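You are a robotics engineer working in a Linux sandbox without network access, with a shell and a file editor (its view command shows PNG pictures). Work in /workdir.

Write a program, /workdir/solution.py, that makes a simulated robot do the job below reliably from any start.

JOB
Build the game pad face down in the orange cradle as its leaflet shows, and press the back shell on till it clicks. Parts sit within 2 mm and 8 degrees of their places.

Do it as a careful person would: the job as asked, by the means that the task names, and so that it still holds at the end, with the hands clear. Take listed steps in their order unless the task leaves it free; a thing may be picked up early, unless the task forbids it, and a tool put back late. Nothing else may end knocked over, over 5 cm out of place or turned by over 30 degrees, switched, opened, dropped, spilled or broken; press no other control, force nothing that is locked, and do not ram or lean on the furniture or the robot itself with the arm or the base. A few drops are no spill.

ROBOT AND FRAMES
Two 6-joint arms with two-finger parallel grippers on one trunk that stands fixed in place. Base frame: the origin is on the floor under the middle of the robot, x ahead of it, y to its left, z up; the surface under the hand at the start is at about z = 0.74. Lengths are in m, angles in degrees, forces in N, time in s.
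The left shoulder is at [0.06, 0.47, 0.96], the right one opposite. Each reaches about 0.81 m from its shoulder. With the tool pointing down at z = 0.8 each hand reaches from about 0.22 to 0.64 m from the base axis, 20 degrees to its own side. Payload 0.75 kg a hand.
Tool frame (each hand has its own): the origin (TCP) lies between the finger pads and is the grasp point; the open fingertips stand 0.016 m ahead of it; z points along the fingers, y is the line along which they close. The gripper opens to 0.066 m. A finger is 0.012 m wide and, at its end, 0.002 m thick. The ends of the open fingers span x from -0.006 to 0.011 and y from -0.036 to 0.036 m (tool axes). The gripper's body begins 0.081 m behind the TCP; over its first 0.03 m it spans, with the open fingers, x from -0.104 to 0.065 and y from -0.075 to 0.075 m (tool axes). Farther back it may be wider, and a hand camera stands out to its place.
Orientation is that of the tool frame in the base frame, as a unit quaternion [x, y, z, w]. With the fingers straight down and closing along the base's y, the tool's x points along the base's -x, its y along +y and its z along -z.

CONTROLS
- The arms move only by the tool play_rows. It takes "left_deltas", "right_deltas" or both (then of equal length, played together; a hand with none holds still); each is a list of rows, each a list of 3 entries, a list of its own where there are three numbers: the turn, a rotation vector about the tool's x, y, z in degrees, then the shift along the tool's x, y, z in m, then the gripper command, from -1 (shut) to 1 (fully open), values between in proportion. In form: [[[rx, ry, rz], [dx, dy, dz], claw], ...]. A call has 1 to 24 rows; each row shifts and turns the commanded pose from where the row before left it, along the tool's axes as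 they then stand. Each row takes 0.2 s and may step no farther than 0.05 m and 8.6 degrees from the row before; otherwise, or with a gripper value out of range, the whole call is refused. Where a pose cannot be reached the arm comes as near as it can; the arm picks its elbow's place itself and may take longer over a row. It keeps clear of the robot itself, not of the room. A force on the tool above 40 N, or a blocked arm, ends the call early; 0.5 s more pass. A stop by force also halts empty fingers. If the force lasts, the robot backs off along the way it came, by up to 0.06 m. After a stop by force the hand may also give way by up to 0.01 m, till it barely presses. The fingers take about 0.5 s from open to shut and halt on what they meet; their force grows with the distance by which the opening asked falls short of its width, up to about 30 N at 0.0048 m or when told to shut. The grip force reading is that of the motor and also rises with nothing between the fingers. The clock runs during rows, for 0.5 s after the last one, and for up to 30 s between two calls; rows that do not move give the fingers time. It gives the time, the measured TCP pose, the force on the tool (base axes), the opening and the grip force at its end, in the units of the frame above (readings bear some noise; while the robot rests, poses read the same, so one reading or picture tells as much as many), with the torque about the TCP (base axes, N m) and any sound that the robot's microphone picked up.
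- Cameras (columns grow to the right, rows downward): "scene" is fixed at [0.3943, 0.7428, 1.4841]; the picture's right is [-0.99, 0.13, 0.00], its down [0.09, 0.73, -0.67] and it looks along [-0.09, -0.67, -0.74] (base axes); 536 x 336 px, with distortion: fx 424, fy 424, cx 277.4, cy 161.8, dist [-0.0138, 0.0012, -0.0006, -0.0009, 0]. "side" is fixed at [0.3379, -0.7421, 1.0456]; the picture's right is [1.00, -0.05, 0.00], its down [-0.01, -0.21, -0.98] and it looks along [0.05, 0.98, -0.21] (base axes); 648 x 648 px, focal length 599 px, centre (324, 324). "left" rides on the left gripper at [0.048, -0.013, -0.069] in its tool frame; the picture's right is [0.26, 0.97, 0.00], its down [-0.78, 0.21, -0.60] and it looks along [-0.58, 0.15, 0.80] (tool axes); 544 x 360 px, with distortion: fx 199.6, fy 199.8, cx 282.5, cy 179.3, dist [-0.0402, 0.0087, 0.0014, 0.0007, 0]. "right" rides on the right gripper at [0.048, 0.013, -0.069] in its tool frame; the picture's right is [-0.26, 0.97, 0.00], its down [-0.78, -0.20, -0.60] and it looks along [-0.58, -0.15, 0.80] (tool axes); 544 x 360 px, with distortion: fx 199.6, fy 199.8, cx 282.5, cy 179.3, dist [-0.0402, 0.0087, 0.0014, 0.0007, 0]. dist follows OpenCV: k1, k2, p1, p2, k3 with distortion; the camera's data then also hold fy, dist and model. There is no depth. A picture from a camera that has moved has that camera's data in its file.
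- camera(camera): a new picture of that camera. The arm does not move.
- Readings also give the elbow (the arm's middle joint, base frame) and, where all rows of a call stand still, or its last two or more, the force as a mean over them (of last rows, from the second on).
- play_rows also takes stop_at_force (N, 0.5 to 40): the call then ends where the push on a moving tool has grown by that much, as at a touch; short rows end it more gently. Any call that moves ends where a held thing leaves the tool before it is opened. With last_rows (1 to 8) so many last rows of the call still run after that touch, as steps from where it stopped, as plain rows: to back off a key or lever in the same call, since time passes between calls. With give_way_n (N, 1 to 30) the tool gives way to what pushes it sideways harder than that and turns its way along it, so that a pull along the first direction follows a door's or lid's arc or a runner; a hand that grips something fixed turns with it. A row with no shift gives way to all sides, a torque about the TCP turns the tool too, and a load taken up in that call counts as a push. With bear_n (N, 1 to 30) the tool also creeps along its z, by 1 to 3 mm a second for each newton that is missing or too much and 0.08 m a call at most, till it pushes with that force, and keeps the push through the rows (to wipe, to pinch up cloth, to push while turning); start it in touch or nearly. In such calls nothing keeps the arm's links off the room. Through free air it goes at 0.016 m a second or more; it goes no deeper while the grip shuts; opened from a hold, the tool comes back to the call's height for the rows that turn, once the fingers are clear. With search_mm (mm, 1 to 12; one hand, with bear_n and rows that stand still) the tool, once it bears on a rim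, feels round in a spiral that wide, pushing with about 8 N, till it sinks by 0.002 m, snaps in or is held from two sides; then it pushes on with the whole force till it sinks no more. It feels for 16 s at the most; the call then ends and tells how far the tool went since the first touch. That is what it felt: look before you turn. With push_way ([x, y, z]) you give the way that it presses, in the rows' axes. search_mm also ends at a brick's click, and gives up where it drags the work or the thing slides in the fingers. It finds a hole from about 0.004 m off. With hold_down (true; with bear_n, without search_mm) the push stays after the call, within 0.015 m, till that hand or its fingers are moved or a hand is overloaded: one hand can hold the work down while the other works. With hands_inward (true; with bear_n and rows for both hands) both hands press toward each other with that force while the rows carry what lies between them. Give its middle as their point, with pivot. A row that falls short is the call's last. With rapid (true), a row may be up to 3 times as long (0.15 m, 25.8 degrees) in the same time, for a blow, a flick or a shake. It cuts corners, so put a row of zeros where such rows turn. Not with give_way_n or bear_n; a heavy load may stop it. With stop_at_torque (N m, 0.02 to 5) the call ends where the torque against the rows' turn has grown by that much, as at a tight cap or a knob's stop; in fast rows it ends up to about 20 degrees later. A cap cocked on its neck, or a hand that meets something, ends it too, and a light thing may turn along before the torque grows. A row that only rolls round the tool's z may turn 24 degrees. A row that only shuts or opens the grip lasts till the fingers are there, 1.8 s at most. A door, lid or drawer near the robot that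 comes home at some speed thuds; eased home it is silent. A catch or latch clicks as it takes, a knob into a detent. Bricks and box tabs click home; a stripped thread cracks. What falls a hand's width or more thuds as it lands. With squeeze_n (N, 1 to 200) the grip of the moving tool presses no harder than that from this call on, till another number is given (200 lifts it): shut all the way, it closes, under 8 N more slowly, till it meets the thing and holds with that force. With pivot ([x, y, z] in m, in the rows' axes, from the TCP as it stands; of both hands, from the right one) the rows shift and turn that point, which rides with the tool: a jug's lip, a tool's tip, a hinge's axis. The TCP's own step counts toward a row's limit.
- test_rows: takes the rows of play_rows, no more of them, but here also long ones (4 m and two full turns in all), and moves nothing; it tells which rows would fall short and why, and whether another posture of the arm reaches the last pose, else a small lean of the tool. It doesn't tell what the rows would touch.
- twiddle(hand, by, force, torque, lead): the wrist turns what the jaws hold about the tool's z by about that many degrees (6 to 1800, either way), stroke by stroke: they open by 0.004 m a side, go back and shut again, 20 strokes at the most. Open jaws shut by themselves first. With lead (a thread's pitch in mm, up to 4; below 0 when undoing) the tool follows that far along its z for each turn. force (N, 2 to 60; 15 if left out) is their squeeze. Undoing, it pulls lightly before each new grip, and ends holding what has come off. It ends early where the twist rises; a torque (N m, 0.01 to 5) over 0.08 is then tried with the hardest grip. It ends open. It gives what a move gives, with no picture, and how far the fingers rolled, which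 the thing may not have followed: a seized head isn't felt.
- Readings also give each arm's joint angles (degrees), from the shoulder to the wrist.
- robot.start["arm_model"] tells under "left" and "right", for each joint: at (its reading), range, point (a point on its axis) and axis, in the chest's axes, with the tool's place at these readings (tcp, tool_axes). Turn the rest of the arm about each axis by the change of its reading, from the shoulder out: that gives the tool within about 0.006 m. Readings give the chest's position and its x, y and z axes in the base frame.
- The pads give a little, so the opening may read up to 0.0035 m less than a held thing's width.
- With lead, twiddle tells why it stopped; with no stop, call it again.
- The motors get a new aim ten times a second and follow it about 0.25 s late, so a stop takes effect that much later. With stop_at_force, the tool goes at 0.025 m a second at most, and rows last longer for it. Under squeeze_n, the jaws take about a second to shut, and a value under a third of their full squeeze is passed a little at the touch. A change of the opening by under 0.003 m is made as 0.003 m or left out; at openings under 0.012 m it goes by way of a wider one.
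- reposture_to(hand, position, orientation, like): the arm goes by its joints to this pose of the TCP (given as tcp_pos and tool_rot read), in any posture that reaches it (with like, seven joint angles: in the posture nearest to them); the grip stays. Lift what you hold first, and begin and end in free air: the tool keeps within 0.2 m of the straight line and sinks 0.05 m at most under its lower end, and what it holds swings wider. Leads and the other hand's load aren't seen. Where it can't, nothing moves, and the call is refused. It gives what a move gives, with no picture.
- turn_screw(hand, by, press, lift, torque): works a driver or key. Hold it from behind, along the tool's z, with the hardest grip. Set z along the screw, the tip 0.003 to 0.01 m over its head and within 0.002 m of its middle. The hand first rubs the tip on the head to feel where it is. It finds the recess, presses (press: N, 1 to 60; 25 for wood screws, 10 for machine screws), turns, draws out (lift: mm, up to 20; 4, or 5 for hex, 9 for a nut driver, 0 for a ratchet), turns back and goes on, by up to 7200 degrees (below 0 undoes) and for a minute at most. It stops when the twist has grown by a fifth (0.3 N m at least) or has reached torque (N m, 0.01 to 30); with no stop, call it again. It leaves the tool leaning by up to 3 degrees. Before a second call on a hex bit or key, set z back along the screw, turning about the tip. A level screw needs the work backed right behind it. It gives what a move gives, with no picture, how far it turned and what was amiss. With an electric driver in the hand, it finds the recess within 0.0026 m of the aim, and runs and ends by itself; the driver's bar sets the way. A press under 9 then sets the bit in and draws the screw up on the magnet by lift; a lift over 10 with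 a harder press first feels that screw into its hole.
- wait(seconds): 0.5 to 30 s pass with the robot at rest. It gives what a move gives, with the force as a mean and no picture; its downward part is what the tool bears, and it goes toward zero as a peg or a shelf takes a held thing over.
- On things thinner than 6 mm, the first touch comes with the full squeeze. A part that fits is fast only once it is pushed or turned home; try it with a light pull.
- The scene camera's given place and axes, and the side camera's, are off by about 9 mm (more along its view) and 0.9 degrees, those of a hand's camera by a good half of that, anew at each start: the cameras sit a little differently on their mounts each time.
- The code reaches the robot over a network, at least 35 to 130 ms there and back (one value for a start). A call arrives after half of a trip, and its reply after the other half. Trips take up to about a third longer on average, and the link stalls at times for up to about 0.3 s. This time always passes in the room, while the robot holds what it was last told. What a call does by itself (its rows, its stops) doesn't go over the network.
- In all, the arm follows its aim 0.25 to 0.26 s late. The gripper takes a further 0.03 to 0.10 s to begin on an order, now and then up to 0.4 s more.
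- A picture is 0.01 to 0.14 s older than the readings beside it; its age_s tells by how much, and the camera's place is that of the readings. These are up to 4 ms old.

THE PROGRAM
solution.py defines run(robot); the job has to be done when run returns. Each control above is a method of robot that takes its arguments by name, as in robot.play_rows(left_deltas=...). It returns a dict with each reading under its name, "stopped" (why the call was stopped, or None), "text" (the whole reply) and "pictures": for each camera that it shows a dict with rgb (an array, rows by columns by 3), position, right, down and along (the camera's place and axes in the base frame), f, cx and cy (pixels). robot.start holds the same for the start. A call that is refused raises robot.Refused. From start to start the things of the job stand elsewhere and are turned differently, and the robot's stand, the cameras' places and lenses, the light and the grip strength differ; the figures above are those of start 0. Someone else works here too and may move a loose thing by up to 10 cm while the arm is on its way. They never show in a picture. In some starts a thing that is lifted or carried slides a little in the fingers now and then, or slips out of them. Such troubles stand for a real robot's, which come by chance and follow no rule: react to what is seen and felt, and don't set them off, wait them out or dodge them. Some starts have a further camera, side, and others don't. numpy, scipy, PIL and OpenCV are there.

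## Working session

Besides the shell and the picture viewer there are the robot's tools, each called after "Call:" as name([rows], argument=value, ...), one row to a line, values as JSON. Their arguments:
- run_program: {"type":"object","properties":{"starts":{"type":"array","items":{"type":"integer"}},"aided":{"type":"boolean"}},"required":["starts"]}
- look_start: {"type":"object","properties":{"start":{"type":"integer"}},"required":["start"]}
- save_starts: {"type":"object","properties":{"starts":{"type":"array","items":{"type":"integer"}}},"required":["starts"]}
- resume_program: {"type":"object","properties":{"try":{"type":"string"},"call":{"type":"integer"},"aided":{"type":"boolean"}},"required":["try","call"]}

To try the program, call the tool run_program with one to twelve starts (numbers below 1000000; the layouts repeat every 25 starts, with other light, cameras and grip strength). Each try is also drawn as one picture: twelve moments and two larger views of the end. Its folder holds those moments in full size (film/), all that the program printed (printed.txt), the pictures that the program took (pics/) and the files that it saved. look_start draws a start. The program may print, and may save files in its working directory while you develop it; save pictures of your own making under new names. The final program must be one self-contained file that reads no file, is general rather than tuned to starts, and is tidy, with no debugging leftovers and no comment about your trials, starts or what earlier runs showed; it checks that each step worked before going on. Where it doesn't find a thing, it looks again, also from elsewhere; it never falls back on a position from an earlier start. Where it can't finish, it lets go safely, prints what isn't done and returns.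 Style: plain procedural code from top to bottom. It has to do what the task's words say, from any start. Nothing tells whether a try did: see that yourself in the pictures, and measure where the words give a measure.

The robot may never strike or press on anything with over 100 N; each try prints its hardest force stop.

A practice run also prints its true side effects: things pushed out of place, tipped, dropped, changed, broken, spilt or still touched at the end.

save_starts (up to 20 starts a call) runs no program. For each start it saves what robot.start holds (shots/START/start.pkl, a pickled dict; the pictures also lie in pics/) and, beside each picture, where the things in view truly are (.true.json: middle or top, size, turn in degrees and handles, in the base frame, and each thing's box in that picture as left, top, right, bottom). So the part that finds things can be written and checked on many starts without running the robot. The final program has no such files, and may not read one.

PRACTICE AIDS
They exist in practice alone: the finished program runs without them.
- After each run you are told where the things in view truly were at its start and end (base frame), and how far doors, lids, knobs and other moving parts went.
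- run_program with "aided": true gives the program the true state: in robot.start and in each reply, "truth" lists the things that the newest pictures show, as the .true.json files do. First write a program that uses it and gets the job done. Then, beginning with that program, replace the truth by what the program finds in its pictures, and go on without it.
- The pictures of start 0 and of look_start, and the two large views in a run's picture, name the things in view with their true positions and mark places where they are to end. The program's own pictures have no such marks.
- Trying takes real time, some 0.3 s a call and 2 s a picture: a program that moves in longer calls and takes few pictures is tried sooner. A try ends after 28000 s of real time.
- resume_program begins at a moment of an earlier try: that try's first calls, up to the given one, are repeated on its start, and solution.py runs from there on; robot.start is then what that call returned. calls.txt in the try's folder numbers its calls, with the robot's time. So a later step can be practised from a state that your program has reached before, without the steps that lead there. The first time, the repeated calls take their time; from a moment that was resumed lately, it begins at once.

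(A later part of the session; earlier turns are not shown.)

```bash
cd /workdir && cat src/i_job.py
```

```text
# ---------------------------------------------------------------- looking round

# Where a hand looks from: x, y toward its own side, z, and how far the tool leans back.
FIRST_ROUND = ((0.33, 0.15, 1.0, 15), (0.40, 0.2, 1.0, 12), (0.46, 0.15, 1.0, 2))
CLOSER_ROUND = ((0.52, 0.3, 0.94, -8), (0.40, 0.32, 0.93, 8), (0.28, 0.3, 0.93, 12), (0.27, 0.08, 0.92, 8),
                (0.35, 0.08, 0.92, 5), (0.42, 0.1, 0.92, 0), (0.5, 0.12, 0.92, -12))


def survey_from(job, arm, x, y, z, lean):
    side = np.sign(SHOULDER[arm.hand][1])
    arm.claw = 1.0
    travel(job, arm, shift(x, y * side, z) @ rot("y", lean) @ rot("z", -15 * side) @ DOWN)
    view = look(job, arm)
    for part in sorted(job.parts, key=lambda part: (part.pose is None, -part.size.prod())):
        if part.pose is None:
            discover(job, view, part)
        elif not part.done:
            track(job, view, part)
    note_mat(job, view)


def search(job, part):
    """Look for a part round where it was last seen, then over the table from more and more places."""
    arms = sorted(job.arms, key=lambda arm: arm.parked)
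    for turn, distance in ((0, 0.19), (70, 0.14), (-70, 0.14)):
        if part.pose is None and part.missed:
            arm, spot = arms[0], part.missed[-1]
            arm.claw = 1.0
            like = shift(*spot[:2, 3], 0.88) @ rot("z", arm.q[0]) @ rot("y", -12) @ rot("z", turn) @ DOWN
            travel(job, arm, side_view(job, arm, spot[:3, 3] + 0.015 * UP, like, distance))
            view = look(job, arm)
            track(job, view, job.cradle)
            if not discover(job, view, part):
                recognise(job, view, part, spot, 0.025)
                part.sure = False
    for spots, arm in product((FIRST_ROUND, CLOSER_ROUND), arms):
        for spot in spots:
            if part.pose is None:
                survey_from(job, arm, *spot)
    return part.pose is not None


def side_view(job, arm, middle, like, nearest=0.14):
    """A tool pose, turned about like this one, from which the camera sees a point closely and aslant."""
    maps, points = obstacles(job, None), hand_points(WIDEST)
    fingers = apply(arm.eye, points)
    fingers /= np.linalg.norm(fingers, axis=1, keepdims=True)
    choices = []
    for bearing, distance, tip in product(range(0, 360, 20), nearest + np.array([0, 0.02, 0.04]), (0, -15, 15, -30, 30)):
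        axes, way = like @ rot("y", tip), (rot("z", bearing) @ rot("y", 42))[:3, 2]
        pose = make_pose((axes @ inverse(arm.eye))[:3, :3], middle + distance * way) @ arm.eye
        ray = apply(arm.eye @ inverse(pose), middle) / distance
        if abs(ray[0]) < ray[2] and -0.6 < ray[1] / ray[2] < 0.35 and np.max(fingers @ ray) < np.cos(np.radians(14)):
            behind = job.bare[cells(middle - np.outer(np.arange(5, 45) * MM, way))]
            choices.append((strain(arm, shift(0, 0, -0.022) @ pose, points, maps) + 25 * distance + abs(tip) / 50
                            + norm(ray[:2]) - 2 * behind.mean() + bad_luck(job, pose), pose))
    cost, pose = min(choices, key=lambda choice: choice[0], default=(np.inf, None))
    return pose if cost < np.inf else like


def inspect(job, arm, part):
    """Look closely at a loose part. If it isn't where it was, seek it in the rest of the picture."""
    view, spot = look(job, arm), spot_under(part)
    if not (part.sure and track(job, view, part) or recognise(job, view, part, spot)):
        note("MOVED", part.name, truth_of(part))  #dev
        job.failed.append(where(arm))
        lose(job, part)
        discover(job, view, part)
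    note_stumps(job, view)
    return part.pose is not None


# ---------------------------------------------------------------- picking up

def hover_over(job, part):
    """Bring a hand over a part, with the part in plain view there. Gives the plan for taking it, or None."""
    arm, job.stumps[:] = None, False
    for _ in range(6):
        plan = make_plan(job, part)
        if plan is None:
            return None
        hover = where(part) @ plan.grasp @ shift(0, 0, -0.04)
        if (plan.arm is arm and part.sure and angle_between(hover, where(arm)) < 12
                and norm(hover[:3, 3] - where(arm)[:3, 3]) < 0.02 and arm.claw == claw_for(plan.width + TAKING_GAPE)):
            return plan
        arm = plan.arm
        if not part.sure and (part.size[0] < 0.1 or part.missed):
            arm.claw = 1.0
            travel(job, arm, side_view(job, arm, middle_of(part), hover))
        else:
            if arm.claw != claw_for(plan.width + TAKING_GAPE):
                set_jaws(job, arm, plan.width + TAKING_GAPE)
            if not travel(job, arm, hover):
                job.failed.append(where(part) @ plan.grasp)
        if not inspect(job, arm, part):
            return None
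    return None


def close_on(job, plan, part):
    """Shut the fingers on a part. False, with the fingers open again, if they don't hold it."""
    arm = plan.arm
    set_jaws(job, arm, 0, part.squeeze)
    note("closed", arm.opening * 1e3, "of", plan.width * 1e3, "force", job.reply[arm.hand + "_gripper_force"], job.reply[arm.hand + "_contact_force"])  #dev
    if not -0.0045 < arm.opening - plan.width < 0.002:
        set_jaws(job, arm, plan.width + TAKING_GAPE)
        return False
    planned = inverse(plan.grasp)
    slip = to_twist(shift(*-FINGERTIP) @ relative(job, arm, part)[0] @ plan.grasp @ shift(*FINGERTIP))
    held = shift(*FINGERTIP) @ from_twist(slip * (1, 1, 0, 1, 0, 1)) @ shift(*-FINGERTIP) @ planned
    suppose(job, part, held, grip_doubt(held, (2, 2, 1.5), (0.7, 0.2, 0.6)), arm)
    return True


def grip_doubt(held, degrees, millimetres):
    """Covariance of a held part's pose, from how it may turn and slide between the fingertips."""
    change = adjoint(inverse(held) @ shift(*FINGERTIP - (0, 0, 0.002)))
    return change @ variance(degrees, millimetres) @ change.T


def pick_up(job, plan, part):
    """Take hold of a part and lift it a little. False, with the hand drawn back, if that fails."""
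    arm, goal = plan.arm, where(part) @ plan.grasp
    top = max(apply(where(part), part.mesh.start)[:, 2].max(), TABLE_Z + STUMP_HEIGHT)
    nudge(job, arm, goal @ shift(0, 0, (top + 0.005 - tip_height(goal)) / goal[2, 2]))
    if track(job, look(job, arm), part):
        goal, place = where(part) @ plan.grasp, footprint(job, part)
        sunk = TABLE_Z + 0.003 - tip_height(goal)
        gauge = make_gauge(shift(*FINGERTIP), (0.8, 1.5, 1.5), (1.0, 0.8, 1.0) if part.kind == "key" else 1.3)
        if settle(job, arm, shift(0, 0, max(sunk, 0)) @ goal, gauge, 5):
            if sunk > 0:
                nudge(job, arm, goal, touching=True)
                note("tips over table", (tip_height(where(arm)) - TABLE_Z) * 1e3, "part", height_over(part, shift(0, 0, TABLE_Z)), tilt_of(where(part)))  #dev
            if close_on(job, plan, part):
                job.free |= place
                part.missed.clear()
                nudge(job, arm, shift(0, 0, 0.012) @ where(arm))
                watch_load(job, arm, part)
                return True
    note("FAILED PICK")  #dev
    job.failed += [goal, goal @ shift(*2 * FINGERTIP[:2], 0) @ rot("z", 180)]
    nudge(job, arm, goal @ shift(0, 0, -0.03))
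    part.sure = False
    return False


# ---------------------------------------------------------------- putting down

def watch_load(job, arm, part):
    """Look at the assembly and at how the held part sits in the fingers."""
    view = look(job, arm)
    track_loosely(job, view, base_of(job, part), arm.slot[-6:], variance(0.7, 2.5))
    loosen(job, part, grip_doubt(part.pose, (0.5, 1, 0.5), (0.15, 0.05, 0.15)))
    track_loosely(job, view, part, part.slot, grip_doubt(part.pose, (2, 6, 2), (2, 0.2, 2)))


def tool_for(part, pose, height=0.0):
    """The tool pose that holds a part so many millimetres over a pose."""
    return shift(0, 0, height * MM) @ pose @ inverse(part.pose)


def easiest_turn(job, arm, part, pose, limit):
    """Of the turns of a held part that look alike at this pose, the one of least strain; None if over the limit."""
    maps, points = obstacles(job, part), hand_points(min(arm.opening + LEAVING_GAPE, WIDEST))
    costs = []
    for turn in alike_turns(part):
        tool = tool_for(part, pose @ turn)
        cost = strain(arm, tool, points, maps)
        if cost < limit:
            costs.append((cost + bad_luck(job, tool) + 0.002 * norm(joints_for(arm.hand, tool) - arm.q), turn))
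    return min(costs, key=lambda entry: entry[0], default=(0, None))[1]


def load_gauge(part, play, height):
    """Gauge for a held part: within play (mm) sideways at its ends, within height (mm), and about level."""
    half = part.size / 2 / MM
    tilts = np.minimum(np.degrees(1.2 / half[1::-1]), 2.5)
    return make_gauge(part.pose, np.r_[tilts, min(np.degrees(1.4 * play / half[0]), 4)], (play, play, height))


def lower(job, arm, part, aim):
    """Lower a held part step by step. True if it has gone into its guides, False if something holds it up."""
    height = min(height_over(part, aim), part.gate + 0.5)
    while True:
        nudge(job, arm, tool_for(part, aim, max(height - 3, part.let_go - 2)), touching=True)
        before, height = height, height_over(part, aim)
        note("   lower", to_twist(inverse(aim) @ where(part)) * _U, job.reply[arm.hand + "_contact_force"])  #dev
        if height < part.let_go + 0.5 or height > before - 1:
            return height < part.inside


def feel_gate(job, part, seat):
    """The held part has come to rest on its guides: that tells its height better than the pictures do."""
    pose, matrix = relative(job, base_of(job, part), part)
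    matrix, miss = pose[2:3, :3] @ matrix[3:], seat[2, 3] + (part.gate - 0.2) * MM - pose[2, 3]
    if miss ** 2 < 9 * (matrix @ job.doubt @ matrix.T).item() + MM ** 2:
        information = np.eye(1) / (0.5 * MM) ** 2
        correct(job, matrix, information, information[0] * miss, 0)


def feed_in(job, arm, part, seat):
    """Line a held part up, lower it, and feel for its guides where it rests on them. True once it is in them."""
    base = base_of(job, part)
    settle(job, arm, tool_for(part, where(base) @ seat, part.gate + 3), load_gauge(part, 1.5 * part.play, 2), 3)
    note("at gate", to_twist(inverse(where(base) @ seat) @ where(part)) * _U, truth_of(part))  #dev
    if lower(job, arm, part, where(base) @ seat):
        return True
    if part.kind == "key":
        feel_gate(job, part, seat)
    aim, outward = where(base) @ seat, rot("z", arm.q[0])[:3, 0] * MM
    level = height_over(part, aim)
    for offset in (-0.7, -1.8, -0.5, 0.7, 1.9):
        rub(job, arm, tool_for(part, shift(*offset * outward) @ aim, level))
        note("   rub", to_twist(inverse(aim) @ where(part)) * _U, job.reply[arm.hand + "_contact_force"])  #dev
        if height_over(part, aim) < level - 0.8:
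            if lower(job, arm, part, aim):
                return True
            level = height_over(part, aim)
    return False


def height_over(part, pose):
    return float(where(part)[2, 3] - pose[2, 3]) / MM


def let_go(job, arm, part, parent):
    """Open the fingers a little and draw the hand back."""
    attach(job, part, parent)
    set_jaws(job, arm, arm.opening + LEAVING_GAPE + MM)
    nudge(job, arm, shift(0, 0, 0.015) @ where(arm) @ shift(0, 0, -0.015))
    set_jaws(job, arm, WIDEST)


def put_down(job, plan, part):
    """Set a held part down: at the planned spot, or at a free one near by, or else where it came from."""
    arm, spot = plan.arm, plan.start
    spots = sorted(free_spots(job, part, [yaw_of(where(part))]), key=lambda free: norm((free - where(part))[:2, 3]))
    for choice in ([] if plan.spot is None else [plan.spot]) + spots[:200:10]:
        turn = easiest_turn(job, arm, part, choice, 25 if choice is plan.spot else 8)
        if turn is not None:
            spot = choice @ turn
            break
    travel(job, arm, tool_for(part, spot, 12))
    watch_load(job, arm, part)
    nudge(job, arm, tool_for(part, spot, -1), touching=True)
    note("put down at", height_over(part, spot), truth_of(part))  #dev
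    let_go(job, arm, part, None)
    part.sure = False


def put_in(job, plan, part):
    """Bring a held part into its seat and let go of it there. False, still holding it, if it won't go in."""
    arm, base = plan.arm, base_of(job, part)

    def seating_turn():
        return easiest_turn(job, arm, part, shift(0, 0, part.let_go * MM) @ where(base) @ part.seat, plan.strain + 8)

    turn = seating_turn()
    if turn is None:
        return False
    seat = part.seat @ turn
    if part.size[0] > 0.1:
        aside = where(base)[:3, 1] * -0.045 * np.sign(where(base)[0, 1])
        travel(job, arm, shift(*aside) @ tool_for(part, where(base) @ seat, part.gate + 30))
        watch_load(job, arm, part)
        nudge(job, arm, tool_for(part, where(base) @ seat, part.gate + 20))
    else:
        travel(job, arm, tool_for(part, where(base) @ seat, part.gate + 22))
        watch_load(job, arm, part)
    for twist in (0, 1, -1, 0):
        twisted = seat @ rot("z", twist * np.degrees(2.4 * part.play * MM / max(part.size[0], 0.03)))
        nudge(job, arm, tool_for(part, where(base) @ twisted, part.gate + 7))
        watch_load(job, arm, part)
        if angle_between(part.pose, inverse(plan.grasp)) > 6 and seating_turn() is None:
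            break
        entered = feed_in(job, arm, part, twisted)
        if base is job.shell:
            loosen(job, base, variance((0, 0, 0.3), (0.5, 0.5, 0)))
        if entered:
            let_go(job, arm, part, base)
            return True
        nudge(job, arm, shift(0, 0, 0.005) @ where(arm), touching=True)
        loosen(job, part, grip_doubt(part.pose, (0.5, 3, 0.5), (0.3, 0.05, 0.3)))
    job.failed.append(where(base) @ seat @ plan.grasp)
    return False


def check_seat(job, arm, part):
    """Look from the side at a part that was let go at its seat. It is done if it is seen lying in it."""
    base, seat, hand = base_of(job, part), part.seat, where(arm)
    for turn in (0, -60 * np.sign(arm.q[5])):
        travel(job, arm, side_view(job, arm, apply(where(base) @ seat, part.size * UP), hand @ rot("z", turn)))
        view = look(job, arm)
        for height in (0, part.gate / 2, part.gate):
            suppose(job, part, shift(0, 0, height * MM) @ seat, variance((2, 2, 2), (0.5, 0.5, 1.5)), base)
            if height == 0:
                track(job, view, job.cradle if part.kind == "lid" else base)
            part.sure = track(job, view, part)
            if part.sure:
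                miss = to_twist(inverse(seat) @ part.pose)
                part.done = norm(miss[3:]) < 0.0016 and norm(miss[:2] * part.size[1::-1]) < 0.003
                note("RESULT", part.name, part.done, miss * _U, truth_of(part))  #dev
                break
        if part.done:
            return True
    if not part.sure:
        note("RESULT", part.name, "unseen", truth_of(part))  #dev
        lose(job, part)
    return False


def touch_top(job, arm, part, x=0.0):
    """Set the shut fingers down on a part that lies in the assembly."""
    maps, points, top = obstacles(job, part), hand_points(0), apply(where(part), (x, 0, part.size[2]))
    poses = [make_pose((rot("z", arm.q[0]) @ rot("y", -lean) @ rot("z", turn) @ DOWN)[:3, :3], top) @ shift(*-FINGERTIP)
             for lean in range(0, 40, 5) for turn in (0, 90, -90)]
    pose = min(poses, key=lambda pose: strain(arm, pose, points, maps) + (tilt_of(DOWN @ pose) / 25) ** 2)
    arm.claw = -1.0
    travel(job, arm, shift(0, 0, 0.025) @ pose)
    track(job, look(job, arm), part if part.kind == "lid" else job.shell)
    pose = shift(*apply(where(part), (x, 0, part.size[2])) - top) @ pose
    nudge(job, arm, shift(0, 0, pose[2, 3] + FINGERTIP @ pose[2, :3] - tip_height(pose)) @ pose, touching=True)


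def press_home(job, arm, lid):
    """Press on the back shell, harder and harder, until it clicks."""
    for x in (0, -0.04, 0.04):
        touch_top(job, arm, lid, x)
        for force in (12, 18, 24, 30, 30):
            play(job, arm, [arm.command] * 8, bear_n=force, push_way=(-where(arm)[2, :3]).tolist())
            arm.in_step = False
            note("PRESS", x, force, job.reply[arm.hand + "_contact_force"], apply(inverse(where(lid)) @ where(arm), FINGERTIP) * 1e3)  #dev
            if "snap" in job.reply["text"] or "click" in job.reply["text"]:
                return True
    return False


def read_rings(job, arm):
    """Give each button the hole whose ring has its colour."""
    travel(job, arm, side_view(job, arm, apply(where(job.shell), (-0.045, 0, 0.009)), where(arm)))
    view = look(job, arm)
    track(job, view, job.shell)
    misfit = []
    for hole in BUTTON_HOLES:
        pixels = project(view, apply(world_in(view) @ where(job.shell), at_height(circle(14.8, *hole), 9.1) * MM))
        colour = np.median(cv2.remap(view.image, np.float32([pixels]), None, cv2.INTER_LINEAR)[0], axis=0)
        misfit.append({paint: norm(tone(colour) - tone(PAINT[paint])) ** 2 for paint in BUTTON_COLOURS})
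    order = min(permutations(BUTTON_COLOURS), key=lambda order: sum(ring[paint] for ring, paint in zip(misfit, order)))
    note("RINGS", order, np.array([list(ring.values()) for ring in misfit]).round(2).tolist())  #dev
    job.shell.mesh = make_mesh(front_shell_faces(order))
    for part in job.parts:
        if part.name.endswith("button"):
            part.seat[:2, 3] = np.array(BUTTON_HOLES[order.index(part.paint)]) * MM


# ---------------------------------------------------------------- the job

def begin(robot):
    """Set up the two arms, the parts and the filter."""
    arms, parts = [], make_parts()
    for index, hand in enumerate(HANDS):
        reading = read_pose(robot.start, hand)
        arms.append(SimpleNamespace(
            kind="arm", hand=hand, slot=len(ARM_DOUBT) * index + np.arange(len(ARM_DOUBT)),
            errors=np.zeros(len(ARM_DOUBT)), q=joints_for(hand, reading), command=reading, in_step=False,
            parked=False, opening=robot.start[hand + "_gripper_width"], claw=1.0, eye_quality=-1.0,
            lead=LEAD.copy(), lead_doubt=np.diag(LEAD_DOUBT.ravel() ** 2), learnt_at=np.zeros(6)))
        calibrate_camera(arms[-1], robot.start["pictures"][hand])
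    for index, part in enumerate(parts):
        part.slot = 2 * len(ARM_DOUBT) + 6 * index + np.arange(6)
    return SimpleNamespace(robot=robot, reply=robot.start, arms=arms, parts=parts, cradle=parts[0],
                           shell=parts[1], bare=np.zeros(MAP_SIZE, bool), free=np.zeros(MAP_SIZE, bool),
                           stumps=np.zeros(MAP_SIZE, bool), failed=[],
                           doubt=np.diag(np.r_[ARM_DOUBT, ARM_DOUBT, np.zeros(6 * len(parts))] ** 2))


def move_part(job, plan, part):
    """Carry out one plan. True if the part was let go at its seat."""
    try:
        if not pick_up(job, plan, part):
            return False
        if plan.spot is None and put_in(job, plan, part):
            return True
        put_down(job, plan, part)
    except Dropped:
        note("LOST", part.name, truth_of(part))  #dev
        let_go(job, plan.arm, part, None)
        if norm((where(part) - where(base_of(job, part)) @ part.seat)[:2, 3]) < 0.004:
            return True
        lose(job, part)
    return False


def install(job, part):
    """Bring one part to its seat, trying again after whatever goes wrong."""
    job.failed.clear()
    for _ in range(14):
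        if not search(job, part):
            return False
        plan = hover_over(job, part)
        if plan and move_part(job, plan, part) and check_seat(job, plan.arm, part):
            if part is job.shell:
                read_rings(job, plan.arm)
            if part.kind != "lid" or press_home(job, plan.arm, part):
                return True
            part.done = False
    return False


def run(robot):
    job = resumed(robot)  #dev
    if job is None:  #dev
        job = begin(robot)
        DEV.job = job  #dev
        for arm, spot in product(job.arms[::-1], FIRST_ROUND):
            survey_from(job, arm, *spot)
        search(job, job.cradle)
        if yaw_of(job.cradle.pose) > 0:
            job.shell.seat = job.shell.seat @ rot("z", 180)
    for part in job.parts[1:]:
        if part.done: continue  #dev
        checkpoint(job, part)  #dev
        if not install(job, part):
            print("Not done:", part.name)
            break
    for arm in job.arms:
        travel(job, arm, PARK[arm.hand])
```

```bash
cd /workdir && cat src/a_kin.py src/b_mesh.py src/c_models.py
```

```text
from itertools import permutations, product
from types import SimpleNamespace

import cv2
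import numpy as np
from scipy.spatial.transform import Rotation

MM = 0.001
TABLE_Z = 0.74
HANDS = ("left", "right")
UP = np.array([0.0, 0.0, 1.0])


# ---------------------------------------------------------------- poses

def rot(axis, degrees):
    c, s = np.cos(np.radians(degrees)), np.sin(np.radians(degrees))
    i, j = {"x": (1, 2), "y": (2, 0), "z": (0, 1)}[axis]
    pose = np.eye(4)
    pose[i, i], pose[i, j], pose[j, i], pose[j, j] = c, -s, s, c
    return pose


def shift(x, y, z):
    pose = np.eye(4)
    pose[:3, 3] = x, y, z
    return pose


def make_pose(axes, origin):
    pose = np.eye(4)
    pose[:3, :3], pose[:3, 3] = axes, origin
    return pose


def inverse(pose):
    return make_pose(pose[:3, :3].T, -pose[:3, :3].T @ pose[:3, 3])


def apply(pose, points):
    return np.asarray(points) @ pose[:3, :3].T + pose[:3, 3]


def from_twist(twist):
    """Pose of a rotation vector (radians) followed by a translation."""
    return make_pose(cv2.Rodrigues(np.array(twist[:3], float))[0], twist[3:])


def to_twist(pose):
    return np.r_[Rotation.from_matrix(pose[:3, :3]).as_rotvec(), pose[:3, 3]]


def adjoint(pose):
    """Matrix that takes a small twist from the pose's own frame to the frame it is given in."""
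    matrix = np.kron(np.eye(2), pose[:3, :3])
    matrix[3:, :3] = np.cross(pose[:3, 3], pose[:3, :3].T).T
    return matrix


def twist_scale(degrees, millimetres):
    return np.r_[np.radians(np.ones(3) * degrees), np.ones(3) * millimetres * MM]


def variance(degrees, millimetres):
    return np.diag(twist_scale(degrees, millimetres) ** 2)


def norm(vector):
    return float(np.linalg.norm(vector))


def wrap(degrees, period=360.0):
    return (degrees + period / 2) % period - period / 2


def yaw_of(pose):
    return float(np.degrees(np.arctan2(pose[1, 0], pose[0, 0])))


def tilt_of(pose):
    return float(np.degrees(np.arccos(np.clip(pose[2, 2], -1, 1))))


def angle_between(a, b):
    return float(np.degrees(np.arccos(np.clip((np.sum(a[:3, :3] * b[:3, :3]) - 1) / 2, -1, 1))))


# ---------------------------------------------------------------- arm kinematics

SHOULDER = {"left": np.array([0.06, 0.47, 0.96]), "right": np.array([0.06, -0.47, 0.96])}
UPPER_ARM, FOREARM, HAND_LENGTH, UPPER_ARM_BEND = 0.3059, 0.3, 0.2, 11.23
JOINT_LOW = np.array([-110.0, -60.0, 25.0, -95.0, 16.0, -168.0])
JOINT_HIGH = np.array([110.0, 67.0, 160.0, 95.0, 118.0, 168.0])
DOWN = rot("y", 180)


def forward(hand, q):
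    """Tool pose for the six moving joints (degrees, signs as on the right arm)."""
    upper, fore = np.radians(q[1] + UPPER_ARM_BEND), np.radians(q[1] + q[2])
    wrist = shift(UPPER_ARM * np.sin(upper) + FOREARM * np.sin(fore), 0,
                  UPPER_ARM * np.cos(upper) + FOREARM * np.cos(fore))
    return (shift(*SHOULDER[hand]) @ rot("z", q[0]) @ wrist @ rot("y", q[1] + q[2]) @ rot("z", q[3])
            @ rot("y", q[4]) @ rot("z", q[5]) @ shift(0, 0, HAND_LENGTH))


def joints_for(hand, pose):
    """Joint angles (elbow up) that give a tool pose, or that stretch toward it if it is too far away."""
    wrist = pose[:3, 3] - HAND_LENGTH * pose[:3, 2] - SHOULDER[hand]
    cosine = np.clip((wrist @ wrist - UPPER_ARM ** 2 - FOREARM ** 2) / (2 * UPPER_ARM * FOREARM), -1, 0.99)
    bend = np.arccos(cosine)
    upper = (np.arctan2(np.hypot(wrist[0], wrist[1]), wrist[2])
             - np.arctan2(FOREARM * np.sin(bend), UPPER_ARM + FOREARM * cosine))
    waist = np.degrees(np.arctan2(wrist[1], wrist[0]))
    shoulder, elbow = np.degrees(upper) - UPPER_ARM_BEND, np.degrees(bend) + UPPER_ARM_BEND
    m = (rot("z", waist) @ rot("y", shoulder + elbow))[:3, :3].T @ pose[:3, :3]
    wrist_angles = np.arctan2(m[1, 2], m[0, 2]), np.arccos(np.clip(m[2, 2], -1, 1)), np.arctan2(m[2, 1], -m[2, 0])
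    return np.r_[waist, shoulder, elbow, np.degrees(wrist_angles)]


def slopes_of(function, values):
    """How the pose that a function gives twists, in its own frame, with each of the values."""
    back = inverse(function(values))
    return np.array([to_twist(back @ function(values + step)) for step in 1e-4 * np.eye(len(values))]).T / 1e-4


def gravity_loads(q):
    """The weight's torque on each joint, in arbitrary units."""
    def height(angles):
        tool = forward("right", angles)
        return (UPPER_ARM * np.cos(np.radians(angles[1] + UPPER_ARM_BEND))
                + 1.6 * (tool[2, 3] - HAND_LENGTH * tool[2, 2]) + 0.1 * tool[2, 2])

    return (height(q) - np.array([height(q + step) for step in 0.01 * np.eye(6)])) / np.radians(0.01)


# ---------------------------------------------------------------- shapes (mm, in each thing's own frame)

def box(length, width, x=0.0, y=0.0):
    return np.array([(1, -1), (1, 1), (-1, 1), (-1, -1)]) * (length / 2, width / 2) + (x, y)


def circle(diameter, x=0.0, y=0.0, corners=24):
    angles = np.arange(corners) * 2 * np.pi / corners
    return np.c_[np.cos(angles), np.sin(angles)] * diameter / 2 + (x, y)


def rounded(length, width, radius, x=0.0, y=0.0):
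    angles = np.radians(np.add.outer([-90, 0, 90, 180], np.linspace(0, 90, 5))).ravel()
    centres = np.repeat(box(length - 2 * radius, width - 2 * radius, x, y), 5, axis=0)
    return centres + radius * np.c_[np.cos(angles), np.sin(angles)]


def cross(span, arm, x=0.0, y=0.0):
    corners = np.outer(1j ** np.arange(4), [span - arm * 1j, span + arm * 1j, arm + arm * 1j]).ravel() / 2
    return np.c_[corners.real + x, corners.imag + y]


def at_height(outline, z):
    return np.c_[outline, np.full(len(outline), z)]


def walls(lower, upper):
    return [[np.array([lower[i - 1], lower[i], upper[i], upper[i - 1]])] for i in range(len(lower))]


def loft(colour, levels, holes=()):
    """Faces of a solid through (outline, height) levels, with holes right through it."""
    rings = [at_height(outline, z) for outline, z in levels]
    low = [at_height(hole, levels[0][1]) for hole in holes]
    high = [at_height(hole, levels[-1][1]) for hole in holes]
    faces = [[rings[-1]] + high, [rings[0][::-1]] + low]
    for lower, upper in zip(rings, rings[1:]):
        faces += walls(lower, upper)
    for lower, upper in zip(low, high):
        faces += walls(lower[::-1], upper[::-1])
    return [(colour, loops) for loops in faces]


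def slab(colour, outline, bottom, top, holes=()):
    return loft(colour, [(outline, bottom), (outline, top)], holes)


def make_mesh(faces):
    """Arrays (m) of the edges and planes of a list of (colour, loops) faces."""
    loops = [(i, loop * MM) for i, (_, face) in enumerate(faces) for loop in face]
    normal = np.array([np.cross(face[0], np.roll(face[0], -1, axis=0)).sum(axis=0) for _, face in faces])
    return SimpleNamespace(
        start=np.vstack([loop for _, loop in loops]),
        end=np.vstack([np.roll(loop, -1, axis=0) for _, loop in loops]),
        face=np.concatenate([np.full(len(loop), i) for i, loop in loops]),
        normal=normal / np.linalg.norm(normal, axis=1, keepdims=True),
        middle=np.array([face[0].mean(axis=0) * MM for _, face in faces]),
        paint=np.array([list(PAINT).index(colour) for colour, _ in faces]))


# ---------------------------------------------------------------- the game pad, its cradle and the fingers

PAINT = {"mat": (96, 135, 116), "vague": (30, 30, 30), "finger": (30, 32, 30), "navy": (72, 80, 108),
         "cradle": (205, 125, 62), "steel": (170, 170, 170), "black": (58, 57, 60), "charcoal": (78, 78, 84),
         "yellow": (220, 185, 70), "orange": (225, 125, 55), "teal": (50, 155, 150), "purple": (130, 70, 175),
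         "white": (215, 213, 205), "grey": (145, 145, 150), "lime": (120, 190, 118), "pink": (222, 140, 160),
         "green": (55, 140, 85)}
BUTTON_COLOURS = ("orange", "teal", "white", "purple")
BUTTON_HOLES = ((-55, 10), (-35, 10), (-55, -10), (-35, -10))
FINGERTIP = np.array([4.9, 0, 16.46]) * MM


def pin(x, y, boss, boss_top, width, waist, top):
    levels = [(circle(size, x, y, 12), z) for size, z in ((width, boss_top), (width, waist), (0.54 * width, top))]
    return slab("navy", circle(boss, x, y, 16), 3, boss_top) + loft("navy", levels)


def front_shell_faces(ring_colours):
    inside = rounded(159.1, 49.1, 8.4)
    round_holes = [circle(12, x, y) for x, y in BUTTON_HOLES]
    menu_holes = [box(12.45, 6.05, x, -11) for x in (-9.5, 9.5)]
    cross_holes = [cross(26.7, 9.7, 45)]
    faces = (slab("navy", rounded(168, 58.1, 12.9), 0, 14, [inside])
             + slab("navy", rounded(162.2, 52.3, 10), 14, 16.6, [inside])
             + slab("navy", inside, 0, 3, round_holes + menu_holes + cross_holes)
             + slab("navy", rounded(38, 38, 1.5, -45), 3, 8.9, round_holes)
             + slab("navy", rounded(38, 12, 1.5, 0, -11), 3, 8.9, menu_holes)
             + slab("navy", rounded(32, 32, 1.5, 45), 3, 8.9, cross_holes))
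    for colour, (x, y), hole in zip(ring_colours, BUTTON_HOLES, round_holes):
        faces += slab(colour, circle(17.7, x, y), 8.9, 9.1, [hole])
    for x, y in ((45, 19), (45, -19), (-45, 19), (-45, -19), (12, 3), (-12, 3)):
        faces += pin(x, y, 5.6, 11.5, 3.15, 12.3, 16.1)
    return faces + pin(72, 6, 8, 16.1, 4, 21, 23) + pin(-72, 6, 8, 16.1, 4, 21, 23)


def guide(length, width, x, y, outward):
    """A block of the cradle with its inner top edge cut away."""
    foot, (dx, dy) = box(length, width, x, y), 2.5 * np.array(outward)
    top = box(length - abs(dx), width - abs(dy), x + dx / 2, y + dy / 2)
    return loft("cradle", [(foot, 5), (foot, 14.3), (top, 17.4)])


def cradle_faces():
    faces = slab("cradle", rounded(200, 84, 6), 0, 5)
    for end in (-1, 1):
        faces += slab("cradle", box(18, 58, 75 * end), 5, 11) + slab("cradle", box(6, 6.6, 0, 25.6 * end), 5, 11)
        faces += guide(7, 28, 88 * end, 0, (end, 0))
        for side in (-1, 1):
            faces += slab("steel", circle(5.6, 93.1 * end, 34 * side, 16), 5, 6.2)
            faces += guide(16, 7, 64.1 * end, 33 * side, (0, side))
    return faces


def key_faces(colour, stem, flange, stem_length, height):
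    return slab(colour, stem, 0, stem_length) + slab(colour, flange, stem_length, height)


def pad_faces(colour, length, width, holes, domes):
    faces = slab(colour, rounded(length, width, 3), 0, 2, [circle(3.7, x, y, 12) for x, y in holes])
    for x, y in domes:
        faces += loft(colour, [(circle(11.4, x, y, 16), 2), (circle(5.8, x, y, 16), 3.95)])
        faces += slab("black", circle(4.8, x, y, 12), 3.95, 4.1)
    return faces


def board_faces():
    return (slab("green", rounded(153, 43, 5), 0, 1.8, [circle(4.65, x, 6, 16) for x in (-72, 72)])
            + slab("white", box(27.8, 13.8, 0, 11), 1.8, 10.8) + slab("steel", circle(20, 38, -6), 1.8, 6.7)
            + slab("black", box(20, 5.6, -36, -8), 1.8, 5))


def back_shell_faces():
    outline = rounded(168, 58, 12.8)
    return loft("charcoal", [(outline, 0), (outline, 16), (rounded(167.6, 57.6, 12.8), 16.8)])


def finger_levels(opening, side):
    """Cross sections of one finger in the tool's frame, from its root to its tip."""
    sections = ((-68, -26, 24, 7, 27), (-51, -23, 30, 6, 25), (-40, -19.5, 28, 5.3, 21), (-30, -15.5, 20, 4.4, 18),
                (-20, -13.04, 17.12, 3.49, 14.1), (16.46, 0, 9.87, -0.06, 1.69))
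    return [(box(front - rear, thick, (front + rear) / 2, side * (opening / MM / 2 + gap + thick / 2)), z)
            for z, rear, front, gap, thick in sections]


def finger_mesh(opening):
    faces = []
    for side in (1, -1):
        levels = finger_levels(opening, side)
        faces += loft("finger", levels[-2:]) + loft("vague", levels[:-1])
    return make_mesh(faces)


# Lengths in mm. bite: how far the fingertips pass the point gripped; floor: the lowest they may come, over the
# part's foot; gate: the height over its seat at which a part meets its guides; play: how well it is lined up there;
# inside: the height below which it surely is in them; let_go: that at which it is released; squeeze: the grip in N.
KINDS = {
    "cradle": dict(bite=0, floor=0, gate=0, play=0, inside=0, let_go=0, squeeze=0),
    "shell": dict(bite=4, floor=3, gate=6.4, play=1.0, inside=3.5, let_go=0.8, squeeze=25),
    "key": dict(bite=3.5, floor=5, gate=12.4, play=0.5, inside=9.6, let_go=7.7, squeeze=30),
    "pad": dict(bite=2.5, floor=-1.5, gate=4.6, play=0.7, inside=2.8, let_go=1.5, squeeze=10),
    "board": dict(bite=3, floor=3.5, gate=6.9, play=0.7, inside=3.5, let_go=1, squeeze=20),
    "lid": dict(bite=4, floor=4, gate=2.6, play=0.5, inside=1.9, let_go=1.3, squeeze=25),
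}


def make_part(name, kind, faces, turns, seat, grips):
    """turns: how many turns about z look alike; grips: (x, y, z, turn of the hand, width)."""
    mesh = make_mesh(faces)
    return SimpleNamespace(name=name, kind=kind, mesh=mesh, paint=faces[0][0], size=np.ptp(mesh.start, axis=0),
                           turns=turns, seat=shift(*np.array(seat) * MM), grips=grips, pose=None, parent=None,
                           sure=False, upset=False, done=False, missed=[], **KINDS[kind])


def make_parts():
    """The cradle, then the parts in the order of the leaflet."""
    across = [(x, 0, 9, turn, 58) for turn in (0, 180) for x in (0, -20, 20, -38, 38)]
    pins = (0, 19), (0, -19)
    sides = [(0, y, 1, 90, 38) for y in (0, -6, 6, -10, 10)] + [(x, 0, 1, 0, 46) for x in (0, -8, 8)]
    menu_key = key_faces("yellow", box(11.4, 5.2), box(15, 9.4), 11.4, 13.8)
    return [
        make_part("cradle", "cradle", cradle_faces(), 2, (0, 0, 0), []),
        make_part("front shell", "shell", front_shell_faces(["steel"] * 4), 1, (0, 0, 11), across),
        *[make_part(name, "key", menu_key, 2, (x, -11, -2.5), [(0, 0, 12.6, 0, 9.4), (0, 0, 12.6, 90, 15)])
          for name, x in (("first menu key", -9.5), ("second menu key", 9.5))],
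        make_part("direction key", "key", key_faces("black", cross(25.3, 8.3), circle(30, corners=32), 12.4, 14.6),
                  4, (45, 0, -3.5), [(0, 0, 13.5, turn, 30) for turn in range(0, 90, 15)]),
        *[make_part(colour + " button", "key", key_faces(colour, circle(11), circle(15), 12.4, 14.4),
                    24, (0, 0, -3.3), [(0, 0, 13.4, 0, 15)]) for colour in BUTTON_COLOURS],
        make_part("menu contact pad", "pad", pad_faces("pink", 36, 26, ((12, 8), (-12, 8)), ((9.5, -6), (-9.5, -6))),
                  1, (0, -5, 11.5), [(0, y, 1, turn, 36) for y in (6.5, 3, 0, -4) for turn in (90, 270)]
                  + [(x, 0, 1, turn, 26) for x in (0, -7, 7) for turn in (0, 180)]),
        make_part("direction contact pad", "pad", pad_faces("grey", 38, 46, pins, circle(2, corners=4) * (10, 9.5)),
                  2, (45, 0, 11.5), sides),
        make_part("button contact pad", "pad", pad_faces("lime", 38, 46, pins, box(20, 20)), 2, (-45, 0, 11.5), sides),
        make_part("circuit board", "board", board_faces(), 1, (0, 0, 16.1),
                  [(0, 11, 7, turn, 27.8 if turn % 180 else 13.8) for turn in range(0, 360, 90)]),
        make_part("back shell", "lid", back_shell_faces(), 2, (0, 0, 14), across[:5]),
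    ]
```

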